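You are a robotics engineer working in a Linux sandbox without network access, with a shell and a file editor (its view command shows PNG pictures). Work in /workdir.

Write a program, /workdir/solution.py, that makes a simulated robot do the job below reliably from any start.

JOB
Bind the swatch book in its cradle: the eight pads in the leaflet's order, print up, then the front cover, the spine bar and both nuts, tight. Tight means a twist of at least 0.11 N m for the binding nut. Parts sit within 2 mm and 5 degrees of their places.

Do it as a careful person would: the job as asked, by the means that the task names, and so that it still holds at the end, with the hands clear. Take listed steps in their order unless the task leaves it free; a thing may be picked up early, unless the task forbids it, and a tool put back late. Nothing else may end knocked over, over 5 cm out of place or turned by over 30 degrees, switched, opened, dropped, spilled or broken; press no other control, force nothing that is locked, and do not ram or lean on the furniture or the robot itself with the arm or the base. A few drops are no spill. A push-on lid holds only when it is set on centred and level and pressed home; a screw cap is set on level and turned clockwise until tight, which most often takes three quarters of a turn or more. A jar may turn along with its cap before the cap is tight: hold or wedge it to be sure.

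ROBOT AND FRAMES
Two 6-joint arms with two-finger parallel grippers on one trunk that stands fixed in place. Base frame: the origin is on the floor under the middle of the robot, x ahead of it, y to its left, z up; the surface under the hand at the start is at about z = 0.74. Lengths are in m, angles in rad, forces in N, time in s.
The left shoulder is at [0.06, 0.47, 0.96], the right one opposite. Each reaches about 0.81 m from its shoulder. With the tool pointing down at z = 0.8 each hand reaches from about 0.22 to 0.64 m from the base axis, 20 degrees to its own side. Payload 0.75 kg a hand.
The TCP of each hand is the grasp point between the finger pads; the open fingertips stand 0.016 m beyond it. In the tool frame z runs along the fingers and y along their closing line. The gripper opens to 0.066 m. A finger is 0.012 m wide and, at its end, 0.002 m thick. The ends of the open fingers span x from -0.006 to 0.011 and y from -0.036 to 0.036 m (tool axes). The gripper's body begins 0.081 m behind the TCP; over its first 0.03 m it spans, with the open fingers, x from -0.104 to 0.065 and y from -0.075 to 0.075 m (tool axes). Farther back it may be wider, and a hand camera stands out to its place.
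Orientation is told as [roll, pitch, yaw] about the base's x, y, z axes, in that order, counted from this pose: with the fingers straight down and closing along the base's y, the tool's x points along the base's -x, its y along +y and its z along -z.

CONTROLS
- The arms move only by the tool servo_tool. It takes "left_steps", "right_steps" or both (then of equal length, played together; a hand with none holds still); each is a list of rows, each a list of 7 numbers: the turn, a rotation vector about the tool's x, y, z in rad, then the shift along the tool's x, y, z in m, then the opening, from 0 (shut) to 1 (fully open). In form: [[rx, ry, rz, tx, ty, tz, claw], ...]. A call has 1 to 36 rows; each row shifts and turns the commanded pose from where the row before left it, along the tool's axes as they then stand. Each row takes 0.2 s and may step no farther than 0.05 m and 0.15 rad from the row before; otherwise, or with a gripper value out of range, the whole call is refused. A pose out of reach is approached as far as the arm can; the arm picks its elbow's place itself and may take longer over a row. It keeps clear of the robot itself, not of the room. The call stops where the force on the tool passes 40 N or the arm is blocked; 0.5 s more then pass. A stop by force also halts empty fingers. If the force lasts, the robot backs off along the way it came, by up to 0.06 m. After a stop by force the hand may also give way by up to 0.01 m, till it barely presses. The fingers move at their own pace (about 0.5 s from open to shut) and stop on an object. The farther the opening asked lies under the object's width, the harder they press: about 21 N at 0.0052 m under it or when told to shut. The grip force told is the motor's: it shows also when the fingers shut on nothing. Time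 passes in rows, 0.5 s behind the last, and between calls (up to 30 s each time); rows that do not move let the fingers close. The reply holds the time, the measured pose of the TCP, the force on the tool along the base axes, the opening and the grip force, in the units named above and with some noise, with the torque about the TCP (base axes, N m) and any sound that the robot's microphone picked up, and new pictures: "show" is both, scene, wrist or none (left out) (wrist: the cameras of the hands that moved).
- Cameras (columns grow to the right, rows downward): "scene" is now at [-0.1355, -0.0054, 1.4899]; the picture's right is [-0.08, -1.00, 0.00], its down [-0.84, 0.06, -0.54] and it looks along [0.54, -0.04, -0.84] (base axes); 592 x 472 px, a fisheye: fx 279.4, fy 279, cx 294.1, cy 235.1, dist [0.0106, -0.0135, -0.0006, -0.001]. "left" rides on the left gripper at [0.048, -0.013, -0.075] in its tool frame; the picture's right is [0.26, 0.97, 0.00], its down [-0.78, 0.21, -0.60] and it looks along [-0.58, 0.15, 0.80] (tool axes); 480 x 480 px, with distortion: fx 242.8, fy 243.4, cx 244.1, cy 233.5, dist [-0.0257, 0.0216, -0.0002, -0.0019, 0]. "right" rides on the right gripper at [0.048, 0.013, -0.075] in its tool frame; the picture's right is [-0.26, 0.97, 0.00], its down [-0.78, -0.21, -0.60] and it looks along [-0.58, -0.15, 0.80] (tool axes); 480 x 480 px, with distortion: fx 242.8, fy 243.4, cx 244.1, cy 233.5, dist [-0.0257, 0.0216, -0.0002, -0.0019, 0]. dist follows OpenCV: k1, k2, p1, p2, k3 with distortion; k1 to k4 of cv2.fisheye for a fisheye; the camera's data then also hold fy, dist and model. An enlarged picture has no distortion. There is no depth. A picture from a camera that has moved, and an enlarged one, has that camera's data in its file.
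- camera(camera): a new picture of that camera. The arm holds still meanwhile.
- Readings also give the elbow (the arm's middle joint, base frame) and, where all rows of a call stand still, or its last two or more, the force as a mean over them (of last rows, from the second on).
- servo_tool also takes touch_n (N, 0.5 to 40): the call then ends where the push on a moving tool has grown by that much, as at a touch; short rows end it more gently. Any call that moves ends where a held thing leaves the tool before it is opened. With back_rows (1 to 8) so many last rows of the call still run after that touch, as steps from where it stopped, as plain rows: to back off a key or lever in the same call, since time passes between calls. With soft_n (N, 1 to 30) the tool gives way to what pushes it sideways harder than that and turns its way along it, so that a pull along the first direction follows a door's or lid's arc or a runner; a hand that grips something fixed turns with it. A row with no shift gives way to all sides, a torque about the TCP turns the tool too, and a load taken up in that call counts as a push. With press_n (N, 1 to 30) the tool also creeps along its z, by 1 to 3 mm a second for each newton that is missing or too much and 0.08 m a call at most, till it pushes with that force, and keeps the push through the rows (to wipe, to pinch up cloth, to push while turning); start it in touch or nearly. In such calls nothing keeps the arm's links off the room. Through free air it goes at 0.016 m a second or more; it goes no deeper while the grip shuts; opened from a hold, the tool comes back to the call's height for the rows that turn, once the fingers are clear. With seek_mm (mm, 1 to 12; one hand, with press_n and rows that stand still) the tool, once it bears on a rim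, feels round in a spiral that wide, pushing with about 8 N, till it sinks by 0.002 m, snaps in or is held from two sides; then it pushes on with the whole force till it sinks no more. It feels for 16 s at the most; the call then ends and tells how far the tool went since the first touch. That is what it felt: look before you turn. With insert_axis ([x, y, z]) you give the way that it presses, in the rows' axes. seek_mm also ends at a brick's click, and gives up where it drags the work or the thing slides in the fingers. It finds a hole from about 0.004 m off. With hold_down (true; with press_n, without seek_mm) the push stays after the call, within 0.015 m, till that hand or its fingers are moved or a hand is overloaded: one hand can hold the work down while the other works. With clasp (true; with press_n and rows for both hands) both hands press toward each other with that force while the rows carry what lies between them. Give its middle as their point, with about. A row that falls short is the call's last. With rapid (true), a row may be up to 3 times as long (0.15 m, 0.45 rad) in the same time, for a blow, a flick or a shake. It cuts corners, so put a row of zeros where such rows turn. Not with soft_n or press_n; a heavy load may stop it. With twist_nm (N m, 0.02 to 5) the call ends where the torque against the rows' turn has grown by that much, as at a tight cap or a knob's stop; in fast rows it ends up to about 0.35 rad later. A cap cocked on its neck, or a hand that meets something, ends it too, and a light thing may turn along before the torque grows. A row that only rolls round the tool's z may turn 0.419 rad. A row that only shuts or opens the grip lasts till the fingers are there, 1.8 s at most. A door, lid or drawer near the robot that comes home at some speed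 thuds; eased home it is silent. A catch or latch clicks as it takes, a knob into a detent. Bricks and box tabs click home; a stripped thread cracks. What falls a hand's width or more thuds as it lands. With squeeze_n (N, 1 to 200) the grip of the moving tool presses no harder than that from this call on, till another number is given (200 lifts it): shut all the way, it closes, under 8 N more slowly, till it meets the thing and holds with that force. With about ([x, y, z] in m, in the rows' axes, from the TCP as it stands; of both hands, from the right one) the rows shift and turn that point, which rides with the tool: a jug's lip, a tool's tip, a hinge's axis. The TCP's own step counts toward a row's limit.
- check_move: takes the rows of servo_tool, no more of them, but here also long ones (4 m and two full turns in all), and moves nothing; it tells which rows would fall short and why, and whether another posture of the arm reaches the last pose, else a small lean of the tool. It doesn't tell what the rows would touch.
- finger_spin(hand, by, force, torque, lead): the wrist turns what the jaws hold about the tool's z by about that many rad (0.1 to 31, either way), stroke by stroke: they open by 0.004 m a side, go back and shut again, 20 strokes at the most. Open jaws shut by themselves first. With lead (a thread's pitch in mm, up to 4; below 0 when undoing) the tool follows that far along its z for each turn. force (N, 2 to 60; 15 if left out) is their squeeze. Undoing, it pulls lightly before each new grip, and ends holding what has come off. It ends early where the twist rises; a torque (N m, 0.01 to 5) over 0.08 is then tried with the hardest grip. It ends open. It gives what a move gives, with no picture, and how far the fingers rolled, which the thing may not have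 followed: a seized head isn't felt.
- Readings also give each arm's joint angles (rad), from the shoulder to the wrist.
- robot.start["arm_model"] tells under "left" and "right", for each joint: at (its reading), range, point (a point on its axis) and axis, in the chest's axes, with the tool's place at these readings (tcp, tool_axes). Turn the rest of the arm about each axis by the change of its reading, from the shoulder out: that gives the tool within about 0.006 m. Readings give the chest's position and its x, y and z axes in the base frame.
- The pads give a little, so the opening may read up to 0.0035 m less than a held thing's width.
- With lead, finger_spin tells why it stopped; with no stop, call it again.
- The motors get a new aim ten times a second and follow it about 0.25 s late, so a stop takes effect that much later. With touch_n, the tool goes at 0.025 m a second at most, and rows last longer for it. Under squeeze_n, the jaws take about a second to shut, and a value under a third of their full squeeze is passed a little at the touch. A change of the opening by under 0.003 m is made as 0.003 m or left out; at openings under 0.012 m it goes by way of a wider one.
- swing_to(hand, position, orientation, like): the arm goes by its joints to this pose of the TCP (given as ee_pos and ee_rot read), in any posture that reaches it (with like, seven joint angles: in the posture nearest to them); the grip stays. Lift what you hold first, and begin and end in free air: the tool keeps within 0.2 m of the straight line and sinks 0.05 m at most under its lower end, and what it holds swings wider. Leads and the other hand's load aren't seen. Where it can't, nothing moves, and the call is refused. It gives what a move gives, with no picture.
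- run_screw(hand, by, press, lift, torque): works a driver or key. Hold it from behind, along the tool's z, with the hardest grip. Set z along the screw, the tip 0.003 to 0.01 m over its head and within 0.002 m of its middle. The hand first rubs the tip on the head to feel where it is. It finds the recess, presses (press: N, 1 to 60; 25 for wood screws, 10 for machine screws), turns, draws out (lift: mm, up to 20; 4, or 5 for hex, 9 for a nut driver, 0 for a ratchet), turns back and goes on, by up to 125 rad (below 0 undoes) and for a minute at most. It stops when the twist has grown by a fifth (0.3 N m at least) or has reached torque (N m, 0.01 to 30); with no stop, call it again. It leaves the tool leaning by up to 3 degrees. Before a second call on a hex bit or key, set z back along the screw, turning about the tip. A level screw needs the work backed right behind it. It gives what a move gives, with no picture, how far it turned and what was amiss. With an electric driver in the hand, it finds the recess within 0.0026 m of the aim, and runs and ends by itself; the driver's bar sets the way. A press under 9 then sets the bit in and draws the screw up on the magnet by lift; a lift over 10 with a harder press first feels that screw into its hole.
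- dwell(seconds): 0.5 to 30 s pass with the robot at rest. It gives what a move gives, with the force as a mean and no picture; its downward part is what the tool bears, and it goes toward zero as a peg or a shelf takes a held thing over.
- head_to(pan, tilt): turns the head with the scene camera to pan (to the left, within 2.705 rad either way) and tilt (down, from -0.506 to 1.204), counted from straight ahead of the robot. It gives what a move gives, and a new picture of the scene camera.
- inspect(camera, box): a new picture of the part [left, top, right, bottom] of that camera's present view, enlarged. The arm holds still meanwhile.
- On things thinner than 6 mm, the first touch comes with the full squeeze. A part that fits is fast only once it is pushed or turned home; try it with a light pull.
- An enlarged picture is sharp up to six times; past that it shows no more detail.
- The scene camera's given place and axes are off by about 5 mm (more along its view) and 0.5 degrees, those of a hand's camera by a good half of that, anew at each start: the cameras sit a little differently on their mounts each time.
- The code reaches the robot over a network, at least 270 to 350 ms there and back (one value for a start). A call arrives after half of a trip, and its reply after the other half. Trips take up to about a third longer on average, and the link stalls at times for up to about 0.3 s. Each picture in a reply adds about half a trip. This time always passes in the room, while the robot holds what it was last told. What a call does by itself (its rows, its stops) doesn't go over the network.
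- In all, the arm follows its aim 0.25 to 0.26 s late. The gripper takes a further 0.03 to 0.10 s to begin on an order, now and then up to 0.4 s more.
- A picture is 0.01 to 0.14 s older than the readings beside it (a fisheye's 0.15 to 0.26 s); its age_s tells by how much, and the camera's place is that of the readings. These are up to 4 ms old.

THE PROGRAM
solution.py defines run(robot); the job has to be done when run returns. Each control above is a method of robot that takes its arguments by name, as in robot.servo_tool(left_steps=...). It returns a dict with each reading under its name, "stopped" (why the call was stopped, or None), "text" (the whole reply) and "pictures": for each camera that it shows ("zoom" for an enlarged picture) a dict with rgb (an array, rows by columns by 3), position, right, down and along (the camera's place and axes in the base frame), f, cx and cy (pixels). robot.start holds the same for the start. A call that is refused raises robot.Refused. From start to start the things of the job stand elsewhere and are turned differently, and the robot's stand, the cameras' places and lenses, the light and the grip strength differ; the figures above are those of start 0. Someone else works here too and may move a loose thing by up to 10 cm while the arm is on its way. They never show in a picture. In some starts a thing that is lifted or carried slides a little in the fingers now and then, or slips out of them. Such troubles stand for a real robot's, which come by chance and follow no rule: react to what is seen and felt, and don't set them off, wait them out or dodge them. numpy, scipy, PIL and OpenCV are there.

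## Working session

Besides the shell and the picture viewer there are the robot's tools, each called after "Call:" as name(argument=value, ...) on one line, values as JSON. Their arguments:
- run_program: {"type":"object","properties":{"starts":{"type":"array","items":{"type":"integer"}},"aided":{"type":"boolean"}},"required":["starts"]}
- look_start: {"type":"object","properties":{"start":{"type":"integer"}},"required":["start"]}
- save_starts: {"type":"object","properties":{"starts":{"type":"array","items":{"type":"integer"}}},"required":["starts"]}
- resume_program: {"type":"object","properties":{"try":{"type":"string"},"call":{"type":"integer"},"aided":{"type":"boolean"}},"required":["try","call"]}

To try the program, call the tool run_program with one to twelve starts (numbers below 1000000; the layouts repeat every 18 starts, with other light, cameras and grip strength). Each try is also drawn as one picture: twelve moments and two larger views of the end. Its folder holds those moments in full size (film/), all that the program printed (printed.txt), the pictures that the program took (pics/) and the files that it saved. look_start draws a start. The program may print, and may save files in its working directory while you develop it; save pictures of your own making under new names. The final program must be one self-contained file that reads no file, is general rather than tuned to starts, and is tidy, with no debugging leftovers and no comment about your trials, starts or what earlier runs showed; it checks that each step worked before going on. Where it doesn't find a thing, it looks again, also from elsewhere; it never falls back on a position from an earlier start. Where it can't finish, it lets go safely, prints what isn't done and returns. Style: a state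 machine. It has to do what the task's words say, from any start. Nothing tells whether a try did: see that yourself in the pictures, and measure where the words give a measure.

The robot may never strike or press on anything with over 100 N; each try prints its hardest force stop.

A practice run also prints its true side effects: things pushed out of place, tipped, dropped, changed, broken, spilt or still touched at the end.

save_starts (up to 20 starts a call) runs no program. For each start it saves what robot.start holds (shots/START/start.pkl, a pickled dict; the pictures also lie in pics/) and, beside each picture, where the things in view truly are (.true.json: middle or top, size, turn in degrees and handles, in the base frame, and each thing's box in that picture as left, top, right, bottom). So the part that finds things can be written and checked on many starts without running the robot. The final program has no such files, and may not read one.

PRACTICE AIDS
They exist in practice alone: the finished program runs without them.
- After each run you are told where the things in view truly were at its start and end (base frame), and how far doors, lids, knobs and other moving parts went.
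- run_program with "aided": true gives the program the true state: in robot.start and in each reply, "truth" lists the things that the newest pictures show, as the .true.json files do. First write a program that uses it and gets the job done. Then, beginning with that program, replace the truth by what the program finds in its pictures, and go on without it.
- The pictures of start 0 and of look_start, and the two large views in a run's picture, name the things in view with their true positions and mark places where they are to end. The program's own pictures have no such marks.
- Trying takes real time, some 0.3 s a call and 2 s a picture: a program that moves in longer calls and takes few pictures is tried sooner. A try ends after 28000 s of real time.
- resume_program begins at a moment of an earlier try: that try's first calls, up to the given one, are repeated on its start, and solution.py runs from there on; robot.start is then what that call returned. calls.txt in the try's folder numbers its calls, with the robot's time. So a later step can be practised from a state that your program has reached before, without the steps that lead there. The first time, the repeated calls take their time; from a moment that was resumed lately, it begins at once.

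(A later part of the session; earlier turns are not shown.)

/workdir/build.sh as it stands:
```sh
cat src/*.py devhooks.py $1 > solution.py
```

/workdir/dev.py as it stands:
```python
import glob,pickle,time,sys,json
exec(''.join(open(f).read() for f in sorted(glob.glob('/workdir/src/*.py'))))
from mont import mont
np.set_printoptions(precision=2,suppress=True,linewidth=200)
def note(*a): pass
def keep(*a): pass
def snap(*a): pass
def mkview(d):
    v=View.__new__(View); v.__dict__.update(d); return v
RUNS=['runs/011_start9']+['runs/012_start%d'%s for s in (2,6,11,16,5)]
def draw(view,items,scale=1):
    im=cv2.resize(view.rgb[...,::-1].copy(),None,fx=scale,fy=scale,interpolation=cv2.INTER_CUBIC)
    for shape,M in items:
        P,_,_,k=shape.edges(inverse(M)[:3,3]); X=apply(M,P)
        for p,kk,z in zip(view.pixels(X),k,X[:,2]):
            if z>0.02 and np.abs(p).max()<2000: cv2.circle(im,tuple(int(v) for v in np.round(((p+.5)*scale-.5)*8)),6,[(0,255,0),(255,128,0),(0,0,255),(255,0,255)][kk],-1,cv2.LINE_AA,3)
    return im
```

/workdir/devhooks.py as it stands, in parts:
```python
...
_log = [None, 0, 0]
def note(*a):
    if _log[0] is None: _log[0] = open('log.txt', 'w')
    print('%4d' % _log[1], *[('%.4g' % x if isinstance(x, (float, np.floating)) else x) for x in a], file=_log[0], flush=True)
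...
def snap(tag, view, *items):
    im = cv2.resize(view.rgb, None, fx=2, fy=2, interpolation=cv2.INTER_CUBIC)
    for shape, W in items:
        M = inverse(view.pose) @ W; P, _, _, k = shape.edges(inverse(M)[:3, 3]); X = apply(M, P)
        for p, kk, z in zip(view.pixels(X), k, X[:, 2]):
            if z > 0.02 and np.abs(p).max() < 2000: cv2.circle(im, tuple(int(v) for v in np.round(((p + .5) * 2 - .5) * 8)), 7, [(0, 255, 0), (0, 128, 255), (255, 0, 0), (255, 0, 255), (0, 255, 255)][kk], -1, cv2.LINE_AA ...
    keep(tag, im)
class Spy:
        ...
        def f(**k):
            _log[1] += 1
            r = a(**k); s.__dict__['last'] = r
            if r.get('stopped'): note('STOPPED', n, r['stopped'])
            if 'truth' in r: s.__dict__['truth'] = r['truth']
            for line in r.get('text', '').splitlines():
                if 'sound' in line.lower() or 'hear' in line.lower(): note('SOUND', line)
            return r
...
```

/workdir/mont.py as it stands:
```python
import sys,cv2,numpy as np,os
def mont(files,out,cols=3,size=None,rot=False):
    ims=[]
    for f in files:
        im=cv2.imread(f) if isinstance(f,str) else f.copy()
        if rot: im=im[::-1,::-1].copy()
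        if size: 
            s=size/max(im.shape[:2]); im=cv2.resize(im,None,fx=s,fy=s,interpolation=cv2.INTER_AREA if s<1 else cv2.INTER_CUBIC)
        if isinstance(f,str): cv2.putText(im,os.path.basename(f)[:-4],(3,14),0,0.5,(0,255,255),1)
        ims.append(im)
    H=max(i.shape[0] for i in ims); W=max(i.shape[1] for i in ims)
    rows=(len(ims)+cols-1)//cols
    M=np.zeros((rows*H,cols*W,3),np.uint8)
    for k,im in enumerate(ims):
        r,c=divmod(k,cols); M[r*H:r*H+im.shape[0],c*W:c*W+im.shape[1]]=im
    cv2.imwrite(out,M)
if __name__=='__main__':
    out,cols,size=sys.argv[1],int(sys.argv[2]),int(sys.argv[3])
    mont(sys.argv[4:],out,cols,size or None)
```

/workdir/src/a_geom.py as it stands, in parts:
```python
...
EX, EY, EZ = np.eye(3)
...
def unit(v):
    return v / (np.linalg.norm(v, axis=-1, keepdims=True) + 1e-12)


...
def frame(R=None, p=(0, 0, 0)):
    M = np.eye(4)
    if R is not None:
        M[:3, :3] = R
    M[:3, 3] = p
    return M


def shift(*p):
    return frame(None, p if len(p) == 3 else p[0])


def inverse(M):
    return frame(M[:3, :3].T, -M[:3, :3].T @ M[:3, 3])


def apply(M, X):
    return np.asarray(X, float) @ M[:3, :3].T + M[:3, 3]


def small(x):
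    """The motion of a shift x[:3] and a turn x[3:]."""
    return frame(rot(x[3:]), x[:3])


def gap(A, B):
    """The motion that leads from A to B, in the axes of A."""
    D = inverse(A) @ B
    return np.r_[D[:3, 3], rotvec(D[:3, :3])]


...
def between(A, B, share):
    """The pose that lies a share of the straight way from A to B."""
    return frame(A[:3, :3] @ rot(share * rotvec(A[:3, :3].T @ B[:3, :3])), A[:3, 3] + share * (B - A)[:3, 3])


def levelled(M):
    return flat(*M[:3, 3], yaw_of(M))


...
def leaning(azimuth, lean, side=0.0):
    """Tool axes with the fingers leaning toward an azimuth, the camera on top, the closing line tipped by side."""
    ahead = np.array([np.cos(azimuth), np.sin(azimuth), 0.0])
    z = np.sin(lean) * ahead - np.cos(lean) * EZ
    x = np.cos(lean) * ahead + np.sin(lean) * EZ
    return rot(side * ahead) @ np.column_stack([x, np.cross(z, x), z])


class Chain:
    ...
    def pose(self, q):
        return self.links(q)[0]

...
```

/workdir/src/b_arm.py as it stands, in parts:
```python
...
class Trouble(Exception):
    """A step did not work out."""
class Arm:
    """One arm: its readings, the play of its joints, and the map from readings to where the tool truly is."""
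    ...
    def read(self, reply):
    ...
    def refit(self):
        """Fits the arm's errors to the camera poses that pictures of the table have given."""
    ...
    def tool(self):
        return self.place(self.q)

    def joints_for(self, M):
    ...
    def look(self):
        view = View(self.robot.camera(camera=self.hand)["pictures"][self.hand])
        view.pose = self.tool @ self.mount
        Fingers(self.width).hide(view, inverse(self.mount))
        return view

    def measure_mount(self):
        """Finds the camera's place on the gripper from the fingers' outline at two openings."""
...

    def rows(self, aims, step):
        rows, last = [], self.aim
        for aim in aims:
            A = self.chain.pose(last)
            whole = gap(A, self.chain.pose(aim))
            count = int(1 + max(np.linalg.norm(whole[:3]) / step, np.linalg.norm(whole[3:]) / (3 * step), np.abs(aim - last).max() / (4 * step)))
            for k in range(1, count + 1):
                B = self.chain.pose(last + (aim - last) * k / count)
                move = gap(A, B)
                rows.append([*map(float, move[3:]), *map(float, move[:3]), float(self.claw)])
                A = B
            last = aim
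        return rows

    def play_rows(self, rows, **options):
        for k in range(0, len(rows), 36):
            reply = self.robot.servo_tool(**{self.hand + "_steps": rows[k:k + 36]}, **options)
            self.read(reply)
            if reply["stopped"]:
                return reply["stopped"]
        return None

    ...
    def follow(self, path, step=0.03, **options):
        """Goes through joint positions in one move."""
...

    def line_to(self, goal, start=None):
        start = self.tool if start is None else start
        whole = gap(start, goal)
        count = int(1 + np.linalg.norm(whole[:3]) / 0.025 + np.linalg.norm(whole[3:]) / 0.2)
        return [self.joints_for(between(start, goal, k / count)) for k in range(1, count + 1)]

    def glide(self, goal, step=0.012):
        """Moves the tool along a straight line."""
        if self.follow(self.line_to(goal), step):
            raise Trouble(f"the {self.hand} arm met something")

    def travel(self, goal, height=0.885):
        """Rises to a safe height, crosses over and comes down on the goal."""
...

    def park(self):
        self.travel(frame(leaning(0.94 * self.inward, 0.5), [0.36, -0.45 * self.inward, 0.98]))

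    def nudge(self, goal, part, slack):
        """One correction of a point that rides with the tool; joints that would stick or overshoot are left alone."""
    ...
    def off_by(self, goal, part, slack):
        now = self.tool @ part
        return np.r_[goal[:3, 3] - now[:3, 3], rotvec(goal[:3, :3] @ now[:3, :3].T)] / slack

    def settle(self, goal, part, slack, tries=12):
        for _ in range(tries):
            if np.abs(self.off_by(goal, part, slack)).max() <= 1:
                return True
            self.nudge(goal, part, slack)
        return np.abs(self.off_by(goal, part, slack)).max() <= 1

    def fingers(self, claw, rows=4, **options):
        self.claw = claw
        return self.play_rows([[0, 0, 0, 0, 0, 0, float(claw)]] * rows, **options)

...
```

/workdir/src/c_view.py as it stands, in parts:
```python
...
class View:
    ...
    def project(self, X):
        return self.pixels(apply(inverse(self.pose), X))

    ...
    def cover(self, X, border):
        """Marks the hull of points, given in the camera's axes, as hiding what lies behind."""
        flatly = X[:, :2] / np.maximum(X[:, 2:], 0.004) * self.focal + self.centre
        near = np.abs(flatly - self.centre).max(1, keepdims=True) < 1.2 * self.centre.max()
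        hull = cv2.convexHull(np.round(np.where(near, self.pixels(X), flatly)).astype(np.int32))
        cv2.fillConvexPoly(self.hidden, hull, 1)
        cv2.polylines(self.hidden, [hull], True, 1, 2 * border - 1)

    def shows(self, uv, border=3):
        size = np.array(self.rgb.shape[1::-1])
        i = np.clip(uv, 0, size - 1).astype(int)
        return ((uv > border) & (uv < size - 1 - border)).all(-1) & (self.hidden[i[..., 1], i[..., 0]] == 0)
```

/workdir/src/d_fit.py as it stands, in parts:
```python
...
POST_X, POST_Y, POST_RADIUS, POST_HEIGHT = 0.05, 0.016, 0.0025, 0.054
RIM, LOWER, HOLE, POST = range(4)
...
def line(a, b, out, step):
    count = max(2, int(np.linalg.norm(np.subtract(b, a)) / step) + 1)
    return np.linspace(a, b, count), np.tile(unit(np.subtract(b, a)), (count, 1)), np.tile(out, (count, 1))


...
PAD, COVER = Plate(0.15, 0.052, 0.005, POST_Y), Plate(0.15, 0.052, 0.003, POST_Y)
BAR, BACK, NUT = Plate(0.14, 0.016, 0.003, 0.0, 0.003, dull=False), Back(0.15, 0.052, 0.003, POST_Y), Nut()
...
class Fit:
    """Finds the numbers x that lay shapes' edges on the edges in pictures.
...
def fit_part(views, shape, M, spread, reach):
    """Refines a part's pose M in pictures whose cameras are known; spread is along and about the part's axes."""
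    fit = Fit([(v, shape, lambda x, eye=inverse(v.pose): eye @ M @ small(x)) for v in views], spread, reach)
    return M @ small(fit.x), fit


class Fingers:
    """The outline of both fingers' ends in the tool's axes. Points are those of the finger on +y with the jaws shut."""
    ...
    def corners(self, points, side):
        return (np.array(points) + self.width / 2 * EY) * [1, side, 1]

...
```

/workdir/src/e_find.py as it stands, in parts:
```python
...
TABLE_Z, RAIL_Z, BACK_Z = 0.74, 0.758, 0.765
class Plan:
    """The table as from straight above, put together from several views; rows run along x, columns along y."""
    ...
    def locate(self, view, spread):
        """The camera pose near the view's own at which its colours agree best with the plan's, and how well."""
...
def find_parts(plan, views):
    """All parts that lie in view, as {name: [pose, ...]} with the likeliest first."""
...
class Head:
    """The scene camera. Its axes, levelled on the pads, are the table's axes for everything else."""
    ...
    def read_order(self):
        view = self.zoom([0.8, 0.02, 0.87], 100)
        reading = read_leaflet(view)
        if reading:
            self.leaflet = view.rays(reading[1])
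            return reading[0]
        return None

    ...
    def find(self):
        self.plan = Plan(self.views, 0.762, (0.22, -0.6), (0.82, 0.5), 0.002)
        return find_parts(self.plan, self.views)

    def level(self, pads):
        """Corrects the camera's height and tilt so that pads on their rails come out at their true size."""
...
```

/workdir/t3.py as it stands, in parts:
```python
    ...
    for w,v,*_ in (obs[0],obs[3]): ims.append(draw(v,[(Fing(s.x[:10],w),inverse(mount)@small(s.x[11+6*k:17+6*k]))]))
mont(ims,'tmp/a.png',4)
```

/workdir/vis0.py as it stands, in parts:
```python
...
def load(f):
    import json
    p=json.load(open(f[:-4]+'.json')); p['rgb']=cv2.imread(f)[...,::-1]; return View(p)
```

Call:
run_program(starts=[3,15,1,4])

```text
start 3: the program ran to its end; ended at 17 s after 8 calls; force stops 0; side effects: none; picture: runs/013_start3/film.png
truly, at the start (base frame, m): purple swatch pad middle [0.573, -0.142, 0.76], turned -84.0 degrees; blue swatch pad middle [0.506, 0.298, 0.76], turned -67.0 degrees; green swatch pad middle [0.661, 0.362, 0.76], turned -67.0 degrees; yellow swatch pad middle [0.406, -0.161, 0.76], turned -84.0 degrees; orange swatch pad middle [0.429, 0.265, 0.76], turned -67.0 degrees; red swatch pad middle [0.656, -0.133, 0.76], turned -84.0 degrees; pink swatch pad middle [0.584, 0.33, 0.76], turned -67.0 degrees; white swatch pad middle [0.489, -0.152, 0.76], turned -84.0 degrees; front cover middle [0.42, 0.072, 0.759], turned -79.0 degrees; spine bar middle [0.504, 0.088, 0.759], turned -79.0 degrees; cover rest middle [0.46, 0.08, 0.749], turned -79.0 degrees
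truly, at the end (base frame, m): purple swatch pad middle [0.573, -0.142, 0.76], turned -84.0 degrees; blue swatch pad middle [0.506, 0.298, 0.76], turned -67.0 degrees; green swatch pad middle [0.661, 0.362, 0.76], turned -67.0 degrees; yellow swatch pad middle [0.406, -0.161, 0.76], turned -84.0 degrees; orange swatch pad middle [0.429, 0.265, 0.76], turned -67.0 degrees; red swatch pad middle [0.656, -0.133, 0.76], turned -84.0 degrees; pink swatch pad middle [0.584, 0.33, 0.76], turned -67.0 degrees; white swatch pad middle [0.489, -0.152, 0.76], turned -84.0 degrees; front cover middle [0.42, 0.072, 0.759], turned -79.0 degrees; spine bar middle [0.504, 0.088, 0.759], turned -79.0 degrees; binding nut middle [0.534, -0.265, 0.746], turned 121.0 degrees; binding nut middle [0.654, -0.258, 0.746], turned -145.0 degrees; pad rest middle [0.545, 0.314, 0.749], turned -67.0 degrees; pad rest middle [0.531, -0.147, 0.749], turned -84.0 degrees; cover rest middle [0.46, 0.08, 0.749], turned -79.0 degrees
['purple', 'blue', 'green', 'yellow', 'orange', 'red', 'pink', 'white'] {'nut': 3} 12

start 15: the program ran to its end; ended at 17 s after 8 calls; force stops 0; side effects: none; picture: runs/013_start15/film.png
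truly, at the start (base frame, m): purple swatch pad middle [0.594, -0.283, 0.76], turned -99.0 degrees; blue swatch pad middle [0.499, 0.198, 0.76], turned -109.0 degrees; green swatch pad middle [0.658, 0.143, 0.76], turned -109.0 degrees; yellow swatch pad middle [0.428, -0.258, 0.76], turned -99.0 degrees; orange swatch pad middle [0.42, 0.225, 0.76], turned -109.0 degrees; red swatch pad middle [0.677, -0.296, 0.76], turned -99.0 degrees; pink swatch pad middle [0.579, 0.17, 0.76], turned -109.0 degrees; white swatch pad middle [0.511, -0.271, 0.76], turned -99.0 degrees; front cover middle [0.429, -0.084, 0.759], turned -88.0 degrees; spine bar middle [0.514, -0.081, 0.759], turned -88.0 degrees; binding nut middle [0.421, -0.416, 0.746], turned 88.0 degrees; cover rest middle [0.469, -0.083, 0.749], turned -88.0 degrees; pad rest middle [0.539, 0.184, 0.749], turned -109.0 degrees; pad rest middle [0.553, -0.277, 0.749], turned -99.0 degrees
truly, at the end (base frame, m): purple swatch pad middle [0.594, -0.283, 0.76], turned -99.0 degrees; blue swatch pad middle [0.499, 0.198, 0.76], turned -109.0 degrees; green swatch pad middle [0.658, 0.143, 0.76], turned -109.0 degrees; yellow swatch pad middle [0.428, -0.258, 0.76], turned -99.0 degrees; orange swatch pad middle [0.42, 0.225, 0.76], turned -109.0 degrees; red swatch pad middle [0.677, -0.296, 0.76], turned -99.0 degrees; pink swatch pad middle [0.579, 0.17, 0.76], turned -109.0 degrees; white swatch pad middle [0.511, -0.271, 0.76], turned -99.0 degrees; front cover middle [0.429, -0.084, 0.759], turned -88.0 degrees; spine bar middle [0.514, -0.081, 0.759], turned -88.0 degrees; binding nut middle [0.421, -0.416, 0.746], turned 88.0 degrees; binding nut middle [0.507, -0.435, 0.746], turned 63.0 degrees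; pad rest middle [0.553, -0.277, 0.749], turned -99.0 degrees; yellow t-shirt middle [0.608, 0.608, 0.753], its own corners (two of the hem, then the upper outer ends) [[0.402, 0.742, 0.742], [0.541, 0.443, 0.744], [0.635, 0.483, 0.741], [0.746, 0.828, 0.742]], the middle of its top edge [0.736, 0.537, 0.742], 58% lying open; pad rest middle [0.539, 0.184, 0.749], turned -109.0 degrees
['purple', 'blue', 'green', 'yellow', 'orange', 'red', 'pink', 'white'] {'cover': 2, 'nut': 2} 12

start 1: the program ran to its end; ended at 17 s after 8 calls; force stops 0; side effects: none; picture: runs/013_start1/film.png
truly, at the start (base frame, m): purple swatch pad middle [0.478, -0.188, 0.76], turned -93.0 degrees; blue swatch pad middle [0.42, 0.241, 0.76], turned -83.0 degrees; green swatch pad middle [0.587, 0.262, 0.76], turned -83.0 degrees; yellow swatch pad middle [0.31, -0.179, 0.76], turned -93.0 degrees; orange swatch pad middle [0.337, 0.231, 0.76], turned -83.0 degrees; red swatch pad middle [0.562, -0.193, 0.76], turned -93.0 degrees; pink swatch pad middle [0.504, 0.252, 0.76], turned -83.0 degrees; white swatch pad middle [0.394, -0.184, 0.76], turned -93.0 degrees; front cover middle [0.293, -0.008, 0.759], turned -90.0 degrees; spine bar middle [0.378, -0.008, 0.759], turned -90.0 degrees; binding nut middle [0.448, -0.327, 0.746], turned 112.0 degrees; binding nut middle [0.58, -0.34, 0.746], turned 101.0 degrees; pad rest middle [0.436, -0.186, 0.749], turned -93.0 degrees; cover rest middle [0.333, -0.008, 0.749], turned -90.0 degrees; pad rest middle [0.462, 0.246, 0.749], turned -83.0 degrees; back cover middle [0.518, 0.04, 0.791], turned -90.0 degrees
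truly, at the end (base frame, m): purple swatch pad middle [0.478, -0.188, 0.76], turned -93.0 degrees; blue swatch pad middle [0.42, 0.241, 0.76], turned -83.0 degrees; green swatch pad middle [0.587, 0.262, 0.76], turned -83.0 degrees; yellow swatch pad middle [0.31, -0.179, 0.76], turned -93.0 degrees; orange swatch pad middle [0.337, 0.231, 0.76], turned -83.0 degrees; red swatch pad middle [0.562, -0.193, 0.76], turned -93.0 degrees; pink swatch pad middle [0.504, 0.252, 0.76], turned -83.0 degrees; white swatch pad middle [0.394, -0.184, 0.76], turned -93.0 degrees; front cover middle [0.293, -0.008, 0.759], turned -90.0 degrees; spine bar middle [0.378, -0.008, 0.759], turned -90.0 degrees; binding nut middle [0.448, -0.327, 0.746], turned 112.0 degrees; binding nut middle [0.58, -0.34, 0.746], turned 101.0 degrees; pad rest middle [0.462, 0.246, 0.749], turned -83.0 degrees; pad rest middle [0.436, -0.186, 0.749], turned -93.0 degrees; yellow t-shirt middle [0.508, 0.708, 0.753], its own corners (two of the hem, then the upper outer ends) [[0.301, 0.842, 0.742], [0.441, 0.543, 0.744], [0.535, 0.583, 0.741], [0.646, 0.928, 0.742]], the middle of its top edge [0.636, 0.637, 0.742], 58% lying open
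['purple', 'blue', 'green', 'yellow', 'orange', 'red', 'pink', 'white'] {'nut': 2} 12

start 4: the program ran to its end; ended at 16 s after 8 calls; force stops 0; side effects: none; picture: runs/013_start4/film.png
truly, at the start (base frame, m): purple swatch pad middle [0.547, -0.301, 0.76], turned -90.0 degrees; blue swatch pad middle [0.48, 0.133, 0.76], turned -93.0 degrees; green swatch pad middle [0.648, 0.124, 0.76], turned -93.0 degrees; yellow swatch pad middle [0.379, -0.302, 0.76], turned -90.0 degrees; orange swatch pad middle [0.397, 0.137, 0.76], turned -93.0 degrees; red swatch pad middle [0.631, -0.3, 0.76], turned -90.0 degrees; pink swatch pad middle [0.564, 0.129, 0.76], turned -93.0 degrees; white swatch pad middle [0.463, -0.301, 0.76], turned -90.0 degrees; front cover middle [0.362, -0.114, 0.759], turned -80.0 degrees; spine bar middle [0.446, -0.099, 0.759], turned -80.0 degrees; binding nut middle [0.405, -0.412, 0.746], turned 97.0 degrees; binding nut middle [0.548, -0.412, 0.746], turned 74.0 degrees; pad rest middle [0.505, -0.301, 0.749], turned -90.0 degrees; cover rest middle [0.401, -0.107, 0.749], turned -80.0 degrees; pad rest middle [0.522, 0.131, 0.749], turned -93.0 degrees; back cover middle [0.568, -0.06, 0.791], turned -90.0 degrees
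truly, at the end (base frame, m): purple swatch pad middle [0.547, -0.301, 0.76], turned -90.0 degrees; blue swatch pad middle [0.48, 0.133, 0.76], turned -93.0 degrees; green swatch pad middle [0.648, 0.124, 0.76], turned -93.0 degrees; yellow swatch pad middle [0.379, -0.302, 0.76], turned -90.0 degrees; orange swatch pad middle [0.397, 0.137, 0.76], turned -93.0 degrees; red swatch pad middle [0.631, -0.3, 0.76], turned -90.0 degrees; pink swatch pad middle [0.564, 0.129, 0.76], turned -93.0 degrees; white swatch pad middle [0.463, -0.301, 0.76], turned -90.0 degrees; front cover middle [0.362, -0.114, 0.759], turned -80.0 degrees; spine bar middle [0.446, -0.099, 0.759], turned -80.0 degrees; binding nut middle [0.405, -0.412, 0.746], turned 97.0 degrees; binding nut middle [0.548, -0.412, 0.746], turned 74.0 degrees; pad rest middle [0.505, -0.301, 0.749], turned -90.0 degrees; yellow t-shirt middle [0.558, 0.608, 0.753], its own corners (two of the hem, then the upper outer ends) [[0.352, 0.742, 0.742], [0.491, 0.443, 0.744], [0.585, 0.483, 0.741], [0.696, 0.828, 0.742]], the middle of its top edge [0.686, 0.537, 0.742], 58% lying open; cover rest middle [0.401, -0.107, 0.749], turned -80.0 degrees; pad rest middle [0.522, 0.131, 0.749], turned -93.0 degrees
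['purple', 'blue', 'green', 'yellow', 'orange', 'red', 'pink', 'white'] {'pink': 2, 'nut': 3} 12
```

```bash
cd /workdir; ls runs/013_start3 runs/013_start3/dev | head -30; head -3 runs/013_start{3,15}/log.txt | cut -c1-120; cat > t2.py <<'E'
exec(open('dev.py').read())
ims=[]
for s in (3,15,1,4):
    V=[mkview(d) for d in pickle.load(open('runs/013_start%d/data.pkl'%s,'rb'))]
    plan=Plan(V[1:],0.762,(0.22,-0.6),(0.82,0.5),0.002); f=find_parts(plan,V[1:]); im=plan.image[...,::-1].astype(np.uint8).copy()
    for n,Ms in f.items():
        for k,M in enumerate(Ms): cv2.putText(im,n[:3]+str(k),tuple(map(int,((M[:2,3]-plan.low)/plan.cell)[::-1])),0,.4,(0,0,255) if k else (0,255,0))
    ims.append(im)
mont(ims,'tmp/a.png',2,700)
E
python t2.py
```

```text
runs/013_start3:
calls.txt
data.pkl
dev
film
film.png
log.txt
pics
printed.txt
solution.py

runs/013_start3/dev:
0005_001_sheet.jpg
0005_002_sheet.jpg
0005_003_sheet.jpg
0005_004_sheet.jpg
0005_005_sheet.jpg
0005_006_sheet.jpg
0005_007_sheet.jpg
0005_008_sheet.jpg
0005_009_sheet.jpg
==> runs/013_start3/log.txt <==
   5 leaflet 214.8 [0.33 0.16 0.54 0.88 0.04 0.91 0.24 1.02] ['purple', 'blue', 'green', 'orange', 'white', 'yellow', 'p
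   5 leaflet 205.4 [0.13 0.13 0.11 0.16 0.1  0.06 0.17 0.13] ['purple', 'blue', 'green', 'yellow', 'orange', 'red', 'pin
   5 leaflet 196.1 [0.13 0.13 0.11 0.16 0.1  0.06 0.17 0.13] ['purple', 'blue', 'green', 'yellow', 'orange', 'red', 'pin

==> runs/013_start15/log.txt <==
   5 leaflet 224.1 [0.71 0.36 0.16 0.07 0.13 0.9  0.46 0.17] ['green', 'purple', 'blue', 'white', 'orange', 'yellow', 'r
   5 leaflet 214.4 [0.14 0.14 0.12 0.39 0.09 0.07 0.16 0.14] ['purple', 'blue', 'green', 'yellow', 'orange', 'red', 'pin
   5 leaflet 204.6 [0.14 0.13 0.12 0.17 0.1  0.07 0.16 0.14] ['purple', 'blue', 'green', 'yellow', 'orange', 'red', 'pin
```

View /workdir/tmp/a.png

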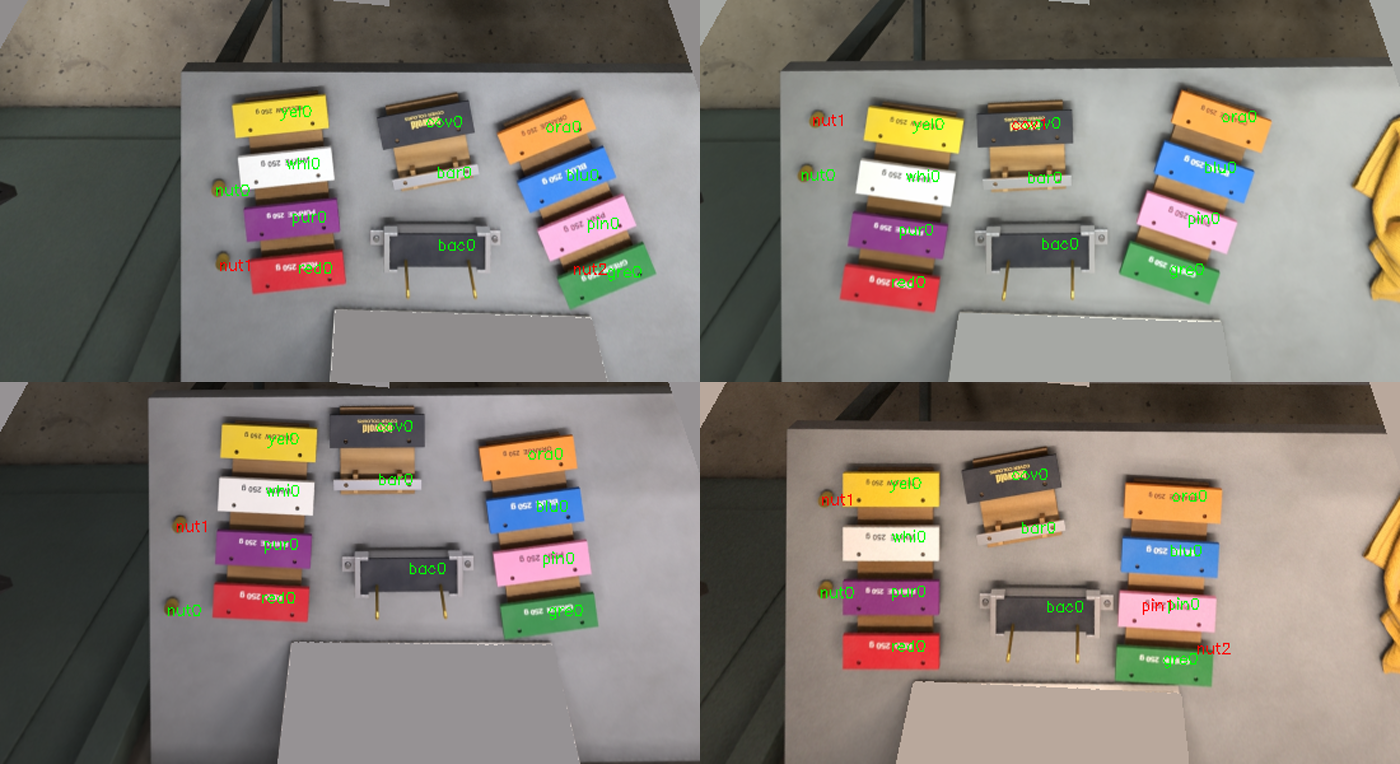

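```bash
cd /workdir; sed -i '/note("leaflet"/d' src/e_find.py
cat > src/f_grasp.py <<'E'


# ---------------------------------------------------------------- choosing grasps

HOUSING = np.array([[-0.103, 0.021, -0.095], [-0.103, -0.021, -0.095], [-0.03, 0.075, -0.081], [-0.03, -0.075, -0.081]])
REST_Z = 0.746


def plate_grasp(shape, end, offset, lean, side, room=1.0):
    """The tool's pose in a plate's axes, gripping its long edges with the fingers pointing along end * x.

    offset is from the middle toward the hand; side tips the wrist away from the holes; room is what is free beneath."""
    R = leaning(0 if end > 0 else np.pi, lean, end * side)
    drop = (shape.width * np.cos(side) + shape.thickness * np.sin(side)) * np.sin(side)
    depth = min(max(0.0035, shape.thickness + 0.002 - drop / 2), shape.thickness + room - drop - 0.0005)
    if depth < min(0.003, 0.8 * shape.thickness):
        return None
    down = unit(R[2, 1] * R[:, 1] - EZ)
    toe = np.array([-end * offset, 0, -shape.thickness / 2]) + down * (depth - shape.thickness / 2 + drop / 2) / np.cos(side)
    return frame(R, toe - R @ Fingers.TOE)


def strain(arm, tool):
    """A cost for a tool pose: how near it is to the arm's limits, and its housing to the things on the table."""
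    margin = arm.margin(arm.joints_for(tool))
    clear = apply(tool, HOUSING)[:, 2].min() - BACK_Z
    if margin < 0.012 or clear < 0:
        return np.inf
    return (max(0.0, 0.09 - margin) / 0.025) ** 2 + (max(0.0, 0.02 - clear) / 0.01) ** 2


def best_grasp(arm, shape, poses, room=lambda offset: 1.0, sides=(0, 3, 6, 9)):
    """The cost and the grasp that suit an arm best for a plate at all of these poses."""
    offsets = (0.018, 0.052, 0.062) if shape is BAR else (0.03, 0.04, 0.05, 0.058, 0.066)
    options = sorted((((side / 4) ** 2 + ((offset - 0.03) / 0.022) ** 2 + ((lean - 30) / 12) ** 2, offset, lean, side)
                      for offset in offsets for lean in (10, 18, 24, 30, 35, 39, 43, 47, 52) for side in sides))
    best = np.inf, None
    for cost, offset, lean, side in options:
        grasp = plate_grasp(shape, -arm.inward, offset, np.radians(lean), np.radians(side), room(offset))
        if grasp is None or side > 8 and offset < 0.05:
            continue
        for M in poses:
            if cost < best[0]:
                cost += strain(arm, M @ grasp)
        if cost < best[0]:
            best = cost, grasp
            chosen = offset, lean, side  #DEV
    note("grasp", arm.hand, best[0], chosen if best[1] is not None else None)  #DEV
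    return best
E
cat > src/g_job.py <<'E'


# ---------------------------------------------------------------- the job

def shape_of(name):
    return {"cover": COVER, "bar": BAR, "back": BACK, "nut": NUT}.get(name, PAD)


class Binder:
    """The state machine. Each state does one step, checks it and returns the next state."""

    def __init__(self, robot):
        self.robot = robot
        self.arms = [Arm(robot, "left"), Arm(robot, "right")]
        self.head = Head(robot)
        self.parts, self.todo, self.stacked = {}, [], 0.0
        self.books = {}
        self.arm = self.held = None

    # -- getting ready

    def survey(self):
        for arm in self.arms:
            arm.park()
        self.head.turn()
        order = self.head.read_order()
        if order is None:
            raise Trouble("the leaflet can't be read")
        found = self.head.survey()
        missing = [name for name in order + ["cover", "bar", "back"] if name not in found]
        if missing:
            raise Trouble("not found: " + ", ".join(missing))
        for _ in range(2):
            self.head.level([found[name][0] for name in order])
            found = self.head.find()
        self.parts = {name: poses[0] for name, poses in found.items() if name != "nut"}
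        self.todo = order + ["cover", "bar"]
        return self.calibrate

    def sight(self, arm):
        """Finds a hand's camera from the parts in its picture, and refits the arm's errors."""
        view = arm.look()
        guesses = [view.pose, self.head.plan.locate(view, np.repeat([0.012, 0.045], 3) * (0.5 if arm.sightings else 1))[0]]
        best = 0, None, None
        for guess in guesses[::-1]:
            view.pose = guess
            names = [name for name, M in self.parts.items() if name != "back" and 0.03 < (inverse(view.pose) @ M)[2, 3] < 0.35
                     and view.shows(view.project(apply(M, shape_of(name).face))).mean() > 0.4]
            for reach in (18, 8) if names else ():
                fit = Fit([(view, shape_of(name), lambda x, M=self.parts[name]: inverse(view.pose @ small(x)) @ M) for name in names],
                          np.repeat([0.015, 0.08], 3), reach)
                view.pose = view.pose @ small(fit.x)
            support = [fit.support(k, (RIM,)) for k in range(len(names))]
            if sum(support) > best[0] and np.median(support) > 0.6:
                best = sum(support), view.pose, fit.information
        note("sight", arm.hand, best[0], None if best[1] is None else gap(arm.tool @ arm.mount, best[1]) * 1e3)  #DEV
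        if best[1] is not None:
            arm.sightings.append((arm.q.copy(), *best[1:]))
            arm.refit()

    def calibrate(self):
        for arm in self.arms:
            own = sorted((M[:3, 3] for name, M in self.parts.items() if shape_of(name) is PAD), key=lambda p: arm.inward * p[1])[:4]
            near, far = min(own, key=lambda p: p[0]), max(own, key=lambda p: p[0])
            middle, book = self.parts["bar"][:3, 3], self.parts["back"][:3, 3]
            looks = [((near + far) / 2, 0.13, 0.0, 0.6), (near, 0.1, 0.4, 0.4), (0.3 * near + 0.7 * far, 0.09, -0.6, 0.7),
                     (middle - [0.02, 0.04 * arm.inward, 0], 0.1, 0.0, 0.65), ((book + middle) / 2 - 0.08 * arm.inward * EY, 0.12, -0.5, 0.8),
                     ((near + far) / 2, 0.1, -1.2, 0.6)]
            for point, height, turn, lean in looks:
                arm.travel(frame(leaning(arm.inward * (np.pi / 2 + turn), lean), point + height * EZ))
                if not arm.sightings and not arm.measure_mount():
                    raise Trouble(f"the {arm.hand} camera doesn't show the fingers")
                self.sight(arm)
            if len(arm.sightings) < 4:
                raise Trouble(f"the {arm.hand} camera doesn't show the parts")
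            note(arm.hand, "errors", arm.errors * 1e3)  #DEV
            self.measure_book(arm)
            arm.park()
        return self.choose

    def seat(self, shape, height, book=None):
        """A part's pose on the posts with its underside at a height over the back cover."""
        return (self.parts["back"] if book is None else book) @ shift(0, POST_Y - shape.hole_y, height + shape.thickness)

    def measure_book(self, arm):
        """Finds the posts as this arm sees them from where it will work."""
        cost, grasp = best_grasp(arm, PAD, [self.seat(PAD, 0.005), self.seat(PAD, POST_HEIGHT)])
        if grasp is None:
            return
        views = []
        for x, y in ((-0.03, 0.0), (0.0, 0.02)):
            arm.travel(shift(x, -arm.inward * y, 0) @ self.seat(PAD, POST_HEIGHT + 0.02) @ grasp, 0.85)
            views.append(arm.look())
        M, fit = fit_part(views, BACK, self.parts["back"], np.array([0.004, 0.004, 0.002, 0.004, 0.004, 0.01]), 12)
        note("book", arm.hand, gap(self.parts["back"], M) * 1e3, [fit.support(k, (kind,)) for k in (0, 1) for kind in (RIM, POST)])  #DEV
        for v in views: snap("book", v, (BACK, M))  #DEV
        self.books[arm.hand] = levelled(M)

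    # -- plates

    def choose(self):
        if not self.todo:
            return None
        name = self.todo[0]
        shape, M = shape_of(name), self.parts[name]
        plans = [(*best_grasp(arm, shape, [M, self.seat(shape, self.stacked + 0.005), self.seat(shape, POST_HEIGHT)],
                              lambda offset: M[2, 3] - shape.thickness - REST_Z), arm) for arm in self.arms]
        cost, self.grasp, arm = min(plans, key=lambda p: p[0])
        if self.grasp is None:
            raise Trouble(f"{name} is out of reach")
        if self.arm not in (None, arm):
            self.arm.park()
        self.arm = arm
        return self.pick

    def see(self, arm, shape, M, spread, reach, tag):
        """A part's pose by one hand's picture, or None."""
        view = arm.look()
        N, fit = fit_part([view], shape, M, np.array(spread), reach)
        note(tag, gap(M, N) * 1e3, fit.support(0, (RIM,)), fit.support(0, (HOLE,))); snap(tag, view, (shape, N))  #DEV
        return N if fit.support(0, (RIM,)) > 0.65 else None

    def pick(self):
        arm, name = self.arm, self.todo[0]
        shape, M = shape_of(name), self.parts[name]
        arm.claw = min(1.0, (shape.width + 0.016) / arm.FULL_WIDTH)
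        arm.travel(shift(0, 0, 0.025) @ M @ self.grasp)
        M = self.see(arm, shape, M, [0.005, 0.005, 0.002, 0.015, 0.015, 0.04], 16, "above")
        if M is None:
            raise Trouble(f"{name} isn't where it was")
        toe, slack = shift(Fingers.TOE), np.array([0.002, 0.002, 0.0008, 0.02, 0.02, 0.03])
        M = levelled(M)
        arm.glide(shift(0, 0, 0.003) @ M @ self.grasp)
        arm.settle(M @ self.grasp @ toe, toe, slack)
        M = self.see(arm, shape, M, [0.003, 0.003, 0.002, 0.015, 0.015, 0.02], 8, "down")
        if M is None:
            raise Trouble(f"{name} isn't where it was")
        arm.settle(levelled(M) @ self.grasp @ toe, toe, slack * 1.2)
        note("at grasp", gap(M @ self.grasp, arm.tool) * 1e3)  #DEV
        self.held = inverse(arm.tool) @ M
        arm.fingers(0.0, 6, squeeze_n=14)
        note("width", arm.width, arm.grip)  #DEV
        if abs(arm.width - shape.width) > 0.005:
            raise Trouble(f"{name} isn't in the fingers")
        arm.glide(shift(0, 0, 0.02) @ arm.tool)
        self.see_held(shape, 16)
        return self.thread

    def see_held(self, shape, reach=8):
        arm = self.arm
        M = self.see(arm, shape, arm.tool @ self.held, [0.003, 0.003, 0.003, 0.05, 0.05, 0.03], reach, "held")
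        if M is None:
            raise Trouble("the part has left the fingers")
        self.held = inverse(arm.tool) @ M

    def thread(self):
        arm, shape = self.arm, shape_of(self.todo[0])
        book = self.books[arm.hand]
        holes = shift(0, shape.hole_y, -shape.thickness)
        slack = np.array([0.0005, 0.0005, 0.0012, 0.02, 0.02, 0.006])

        def over(height):
            return self.seat(shape, height, book) @ holes

        arm.travel(self.seat(shape, POST_HEIGHT + 0.012, book) @ inverse(self.held), 0.87)
        self.see_held(shape)
        n = _log[1]  #DEV
        arm.settle(over(POST_HEIGHT + 0.003), self.held @ holes, slack)
        note("hover", _log[1] - n, arm.off_by(over(POST_HEIGHT + 0.003), self.held @ holes, 1e-3))  #DEV
        snap("hover", arm.look(), (shape, arm.tool @ self.held), (BACK, book))  #DEV
        arm.nudge(over(POST_HEIGHT - 0.006), self.held @ holes, slack)
        note("in", arm.off_by(over(POST_HEIGHT - 0.006), self.held @ holes, 1e-3))  #DEV
        self.see_held(shape)
        toes = apply(inverse(self.held), [Fingers(arm.width).corners(Fingers.TOE, side) for side in (1, -1)])
        low = max(self.stacked, 0.006) + max(0.0, -shape.thickness - toes[:, 2].min()) + 0.0015
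        for height in np.linspace(POST_HEIGHT - 0.006, low, 1 + int(np.ceil((POST_HEIGHT - 0.006 - low) / 0.012)))[1:]:
            arm.nudge(over(height), self.held @ holes, slack)
            note("down", height, arm.off_by(over(height), self.held @ holes, 1e-3))  #DEV
        arm.fingers(min(1.0, (shape.width + 0.012) / arm.FULL_WIDTH))
        arm.glide(shift(0, 0, BACK_Z + POST_HEIGHT + 0.03 - arm.tool[2, 3]) @ arm.tool)
        M = self.see(arm, shape, self.seat(shape, self.stacked, book), [0.003, 0.003, 0.003, 0.03, 0.03, 0.03], 10, "laid")
        if M is None:
            raise Trouble("the part doesn't lie on the book")
        self.stacked += shape.thickness
        del self.parts[self.todo.pop(0)]
        return self.choose

    def run(self, state=None):
        state = state or self.survey
        while state:
            checkpoint(self, state)  #DEV
            state = state()
E
cat >> devhooks.py <<'E'
import io
class _P(pickle.Pickler):
    def persistent_id(s, o):
        if isinstance(o, Spy): return 'robot'
        if isinstance(o, type) and o.__module__ == Arm.__module__: return 'g:' + o.__name__
        for n in ('PAD', 'COVER', 'BAR', 'BACK', 'NUT'):
            if o is globals()[n]: return 'g:' + n
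def _plain(o):
    if isinstance(o, Spy): return ('#robot',)
    for n in ('PAD', 'COVER', 'BAR', 'BACK', 'NUT'):
        if o is globals()[n]: return ('#global', n)
    if isinstance(o, dict): return {k: _plain(v) for k, v in o.items()}
    if isinstance(o, list): return [_plain(v) for v in o]
    if type(o).__name__ in ('Arm', 'Chain', 'Head', 'View', 'Plan'): return ('#obj', type(o).__name__, id(o), {k: _plain(v) for k, v in vars(o).items() if k not in ('image', 'views', 'plan') or type(o).__name__ == 'Plan'})
    if callable(o): return ('#state', o.__name__)
    return o
def _back(o, robot, memo, binder):
    if isinstance(o, dict): return {k: _back(v, robot, memo, binder) for k, v in o.items()}
    if isinstance(o, list): return [_back(v, robot, memo, binder) for v in o]
    if isinstance(o, tuple) and o and isinstance(o[0], str):
        if o[0] == '#robot': return robot
        if o[0] == '#global': return globals()[o[1]]
        if o[0] == '#state': return getattr(binder, o[1])
        if o[0] == '#obj':
            if o[2] not in memo:
                c = globals()[o[1]]; memo[o[2]] = c.__new__(c); memo[o[2]].__dict__.update(_back(o[3], robot, memo, binder))
            return memo[o[2]]
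    return o
def checkpoint(b, state):
    note('==', state.__name__, b.todo[:1], 't=%.0f' % getattr(b.robot, 'last', {}).get('time', 0) if 'last' in vars(b.robot) else '')
    os.makedirs('dev', exist_ok=True); d = _plain(vars(b))
    if isinstance(d['head'][3].get('whole'), tuple): d['head'][3]['whole'][3]['rgb'] = np.zeros(b.head.whole.rgb.shape, bool)[..., :1]
    import gzip; pickle.dump((d, state.__name__), gzip.open('dev/%04d.ckpt' % _log[1], 'wb'))
def resumed(robot, run, call):
    import gzip; d, state = pickle.load(gzip.open('/workdir/runs/%s/dev/%04d.ckpt' % (run, call))); _log[1] = call
    b = Binder.__new__(Binder); b.__dict__.update(_back(d, robot, {}, b)); return b, getattr(b, state)
E
cat > m0.py <<'E'

def run(robot):
    robot=Spy(robot)
    try: Binder(robot).run()
    except Trouble as e: note('TROUBLE',e); print('TROUBLE',e)
E
sh build.sh m0.py
```

```text
(no output)
```

Call:
run_program(starts=[9])

```text
start 9: the program crashed; ended at 55 s after 22 calls; force stops 0; side effects: none; picture: runs/014_start9/film.png
truly, at the start (base frame, m): purple swatch pad middle [0.49, -0.215, 0.76], turned -98.0 degrees; blue swatch pad middle [0.416, 0.187, 0.76], turned -89.0 degrees; green swatch pad middle [0.584, 0.191, 0.76], turned -89.0 degrees; yellow swatch pad middle [0.324, -0.19, 0.76], turned -98.0 degrees; orange swatch pad middle [0.332, 0.185, 0.76], turned -89.0 degrees; red swatch pad middle [0.573, -0.227, 0.76], turned -98.0 degrees; pink swatch pad middle [0.5, 0.189, 0.76], turned -89.0 degrees; white swatch pad middle [0.407, -0.203, 0.76], turned -98.0 degrees; front cover middle [0.314, 0.007, 0.759], turned -105.0 degrees; spine bar middle [0.397, -0.015, 0.759], turned -105.0 degrees; binding nut middle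 [0.387, -0.334, 0.746], turned 117.0 degrees; binding nut middle [0.503, -0.373, 0.746], turned 95.0 degrees; cover rest middle [0.353, -0.003, 0.749], turned -105.0 degrees; pad rest middle [0.458, 0.188, 0.749], turned -89.0 degrees; back cover middle [0.518, -0.01, 0.791], turned -90.0 degrees; pad rest middle [0.449, -0.209, 0.749], turned -98.0 degrees
truly, at the end (base frame, m): purple swatch pad middle [0.49, -0.215, 0.76], turned -98.0 degrees; blue swatch pad middle [0.416, 0.187, 0.76], turned -89.0 degrees; green swatch pad middle [0.584, 0.191, 0.76], turned -89.0 degrees; yellow swatch pad middle [0.324, -0.19, 0.76], turned -98.0 degrees; orange swatch pad middle [0.332, 0.185, 0.76], turned -89.0 degrees; red swatch pad middle [0.573, -0.227, 0.76], turned -98.0 degrees; pink swatch pad middle [0.5, 0.189, 0.76], turned -89.0 degrees; white swatch pad middle [0.407, -0.203, 0.76], turned -98.0 degrees; front cover middle [0.314, 0.007, 0.759], turned -105.0 degrees; spine bar middle [0.397, -0.015, 0.759], turned -105.0 degrees; binding nut middle [0.387, -0.334, 0.746], turned 117.0 degrees; binding nut middle [0.503, -0.373, 0.746], turned 95.0 degrees; back cover middle [0.518, -0.01, 0.791], turned -90.0 degrees; pad rest middle [0.458, 0.188, 0.749], turned -89.0 degrees; cover rest middle [0.353, -0.003, 0.749], turned -105.0 degrees; leaflet middle [0.747, 0.016, 0.873], turned -90.0 degrees
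Traceback (most recent call last):
  File "solution.py", line 1216, in run
    try: Binder(robot).run()
         ~~~~~~~~~~~~~~~~~^^
  File "solution.py", line 1144, in run
    state = state()
  File "solution.py", line 1022, in calibrate
    arm.travel(frame(leaning(arm.inward * (np.pi / 2 + turn), lean), point + height * EZ))
    ~~~~~~~~~~^^^^^^^^^^^^^^^^^^^^^^^^^^^^^^^^^^^^^^^^^^^^^^^^^^^^^^^^^^^^^^^^^^^^^^^^^^^^
  File "solution.py", line 328, in travel
    if self.follow(path):
       ~~~~~~~~~~~^^^^^^
  File "solution.py", line 303, in follow
    stopped = self.send(aims, step, **options)
  File "solution.py", line 281, in send
    stopped = self.play_rows(self.rows(aims, step), **options)
  File "solution.py", line 272, in play_rows
    reply = self.robot.servo_tool(**{self.hand + "_steps": rows[k:k + 36]}, **options)
  File "solution.py", line 1170, in f
    r = a(**k); s.__dict__['last'] = r
Refused: row 2 steps farther than a row can; nothing moved
```

```bash
cd /workdir; python - <<'E'
s=open('src/b_arm.py').read()
a=s.index("    def rows(self"); b=s.index("    def play_rows")
s=s[:a]+'''    def rows(self, aims, step):
        """Rows that take the commanded pose through these joint positions, at most a step at a time."""
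        rows = []
        for last, aim in zip([self.aim] + aims, aims):
            count, longest = 1 + int(np.abs(aim - last).max() / (4 * step)), 1.0
            while longest > step:
                poses = [self.chain.pose(q) for q in np.linspace(last, aim, count + 1)]
                moves = np.array([gap(A, B) for A, B in zip(poses, poses[1:])])
                longest = max(np.linalg.norm(moves[:, :3], axis=1).max(), np.linalg.norm(moves[:, 3:], axis=1).max() / 3.5)
                count = max(count + 1, int(count * longest / step))
            rows += [[*map(float, move[3:]), *map(float, move[:3]), float(self.claw)] for move in moves]
        return rows

'''+s[b:]
a=s.index("    def line_to"); b=s.index("    def park")
s=s[:a]+'''    def line(self, start, goal, spacing=0.025):
        whole = gap(start, goal)
        count = int(1 + np.linalg.norm(whole[:3]) / spacing + np.linalg.norm(whole[3:]) / (8 * spacing))
        return [self.joints_for(between(start, goal, k / count)) for k in range(1, count + 1)]

    def glide(self, goal, step=0.012):
        """Moves the tool along a straight line."""
        if self.follow(self.line(self.tool, goal), step):
            raise Trouble(f"the {self.hand} arm met something")

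    def travel(self, goal, height=0.885):
        """Rises to a safe height, crosses over and comes down on the goal."""
        start = self.tool
        up, over = (shift(0, 0, max(0.0, height - M[2, 3])) @ M for M in (start, goal))
        path = self.line(start, up) if start[2, 3] < height - 0.005 else []
        path += self.line(up, over, 0.08) + (self.line(over, goal) if goal[2, 3] < height else [])
        if self.follow(path):
            raise Trouble(f"the {self.hand} arm met something")

'''+s[b:]
open('src/b_arm.py','w').write(s)
E
sh build.sh m0.py; cat runs/014_start9/log.txt
```

```text
   0 == survey [] 
   7 == calibrate ['purple'] t=0
  13 sight left 4.86 [  2.91  -3.5    1.61 -28.46  18.54  36.37]
  15 sight left 1.988 [ 0.28  0.74  0.56  5.94  0.18 -1.18]
  17 sight left 4 [0.15 1.17 0.74 3.05 0.54 4.34]
  19 sight left 3.833 [ 0.17 -1.25 -1.   -0.24 -1.32 -3.19]
  21 sight left 5.935 [-0.27 -0.92 -0.42 -1.82  4.13  1.94]
```

Call:
run_program(starts=[9])

```text
start 9: the program ran to its end; ended at 255 s after 116 calls; force stops 0; side effects: none; picture: runs/015_start9/film.png
truly, at the start (base frame, m): purple swatch pad middle [0.49, -0.215, 0.76], turned -98.0 degrees; blue swatch pad middle [0.416, 0.187, 0.76], turned -89.0 degrees; green swatch pad middle [0.584, 0.191, 0.76], turned -89.0 degrees; yellow swatch pad middle [0.324, -0.19, 0.76], turned -98.0 degrees; orange swatch pad middle [0.332, 0.185, 0.76], turned -89.0 degrees; red swatch pad middle [0.573, -0.227, 0.76], turned -98.0 degrees; pink swatch pad middle [0.5, 0.189, 0.76], turned -89.0 degrees; white swatch pad middle [0.407, -0.203, 0.76], turned -98.0 degrees; front cover middle [0.314, 0.007, 0.759], turned -105.0 degrees; spine bar middle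 [0.397, -0.015, 0.759], turned -105.0 degrees; binding nut middle [0.387, -0.334, 0.746], turned 117.0 degrees; binding nut middle [0.503, -0.373, 0.746], turned 95.0 degrees; cover rest middle [0.353, -0.003, 0.749], turned -105.0 degrees; pad rest middle [0.458, 0.188, 0.749], turned -89.0 degrees; back cover middle [0.518, -0.01, 0.791], turned -90.0 degrees; pad rest middle [0.449, -0.209, 0.749], turned -98.0 degrees
truly, at the end (base frame, m): purple swatch pad middle [0.519, -0.009, 0.771], turned -89.0 degrees; blue swatch pad middle [0.501, -0.013, 0.773], turned -90.0 degrees; green swatch pad middle [0.584, 0.191, 0.76], turned -89.0 degrees; yellow swatch pad middle [0.324, -0.19, 0.76], turned -98.0 degrees; orange swatch pad middle [0.332, 0.185, 0.76], turned -89.0 degrees; red swatch pad middle [0.573, -0.227, 0.76], turned -98.0 degrees; pink swatch pad middle [0.5, 0.189, 0.76], turned -89.0 degrees; white swatch pad middle [0.407, -0.202, 0.76], turned -98.0 degrees; front cover middle [0.314, 0.007, 0.759], turned -105.0 degrees; spine bar middle [0.397, -0.015, 0.759], turned -105.0 degrees; binding nut middle [0.387, -0.334, 0.746], turned 117.0 degrees; binding nut middle [0.503, -0.373, 0.746], turned 95.0 degrees; back cover middle [0.516, -0.01, 0.793], turned -89.0 degrees; pad rest middle [0.458, 0.188, 0.749], turned -89.0 degrees; cover rest middle [0.353, -0.003, 0.749], turned -105.0 degrees; leaflet middle [0.747, 0.016, 0.873], turned -90.0 degrees
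TROUBLE the part doesn't lie on the book
```

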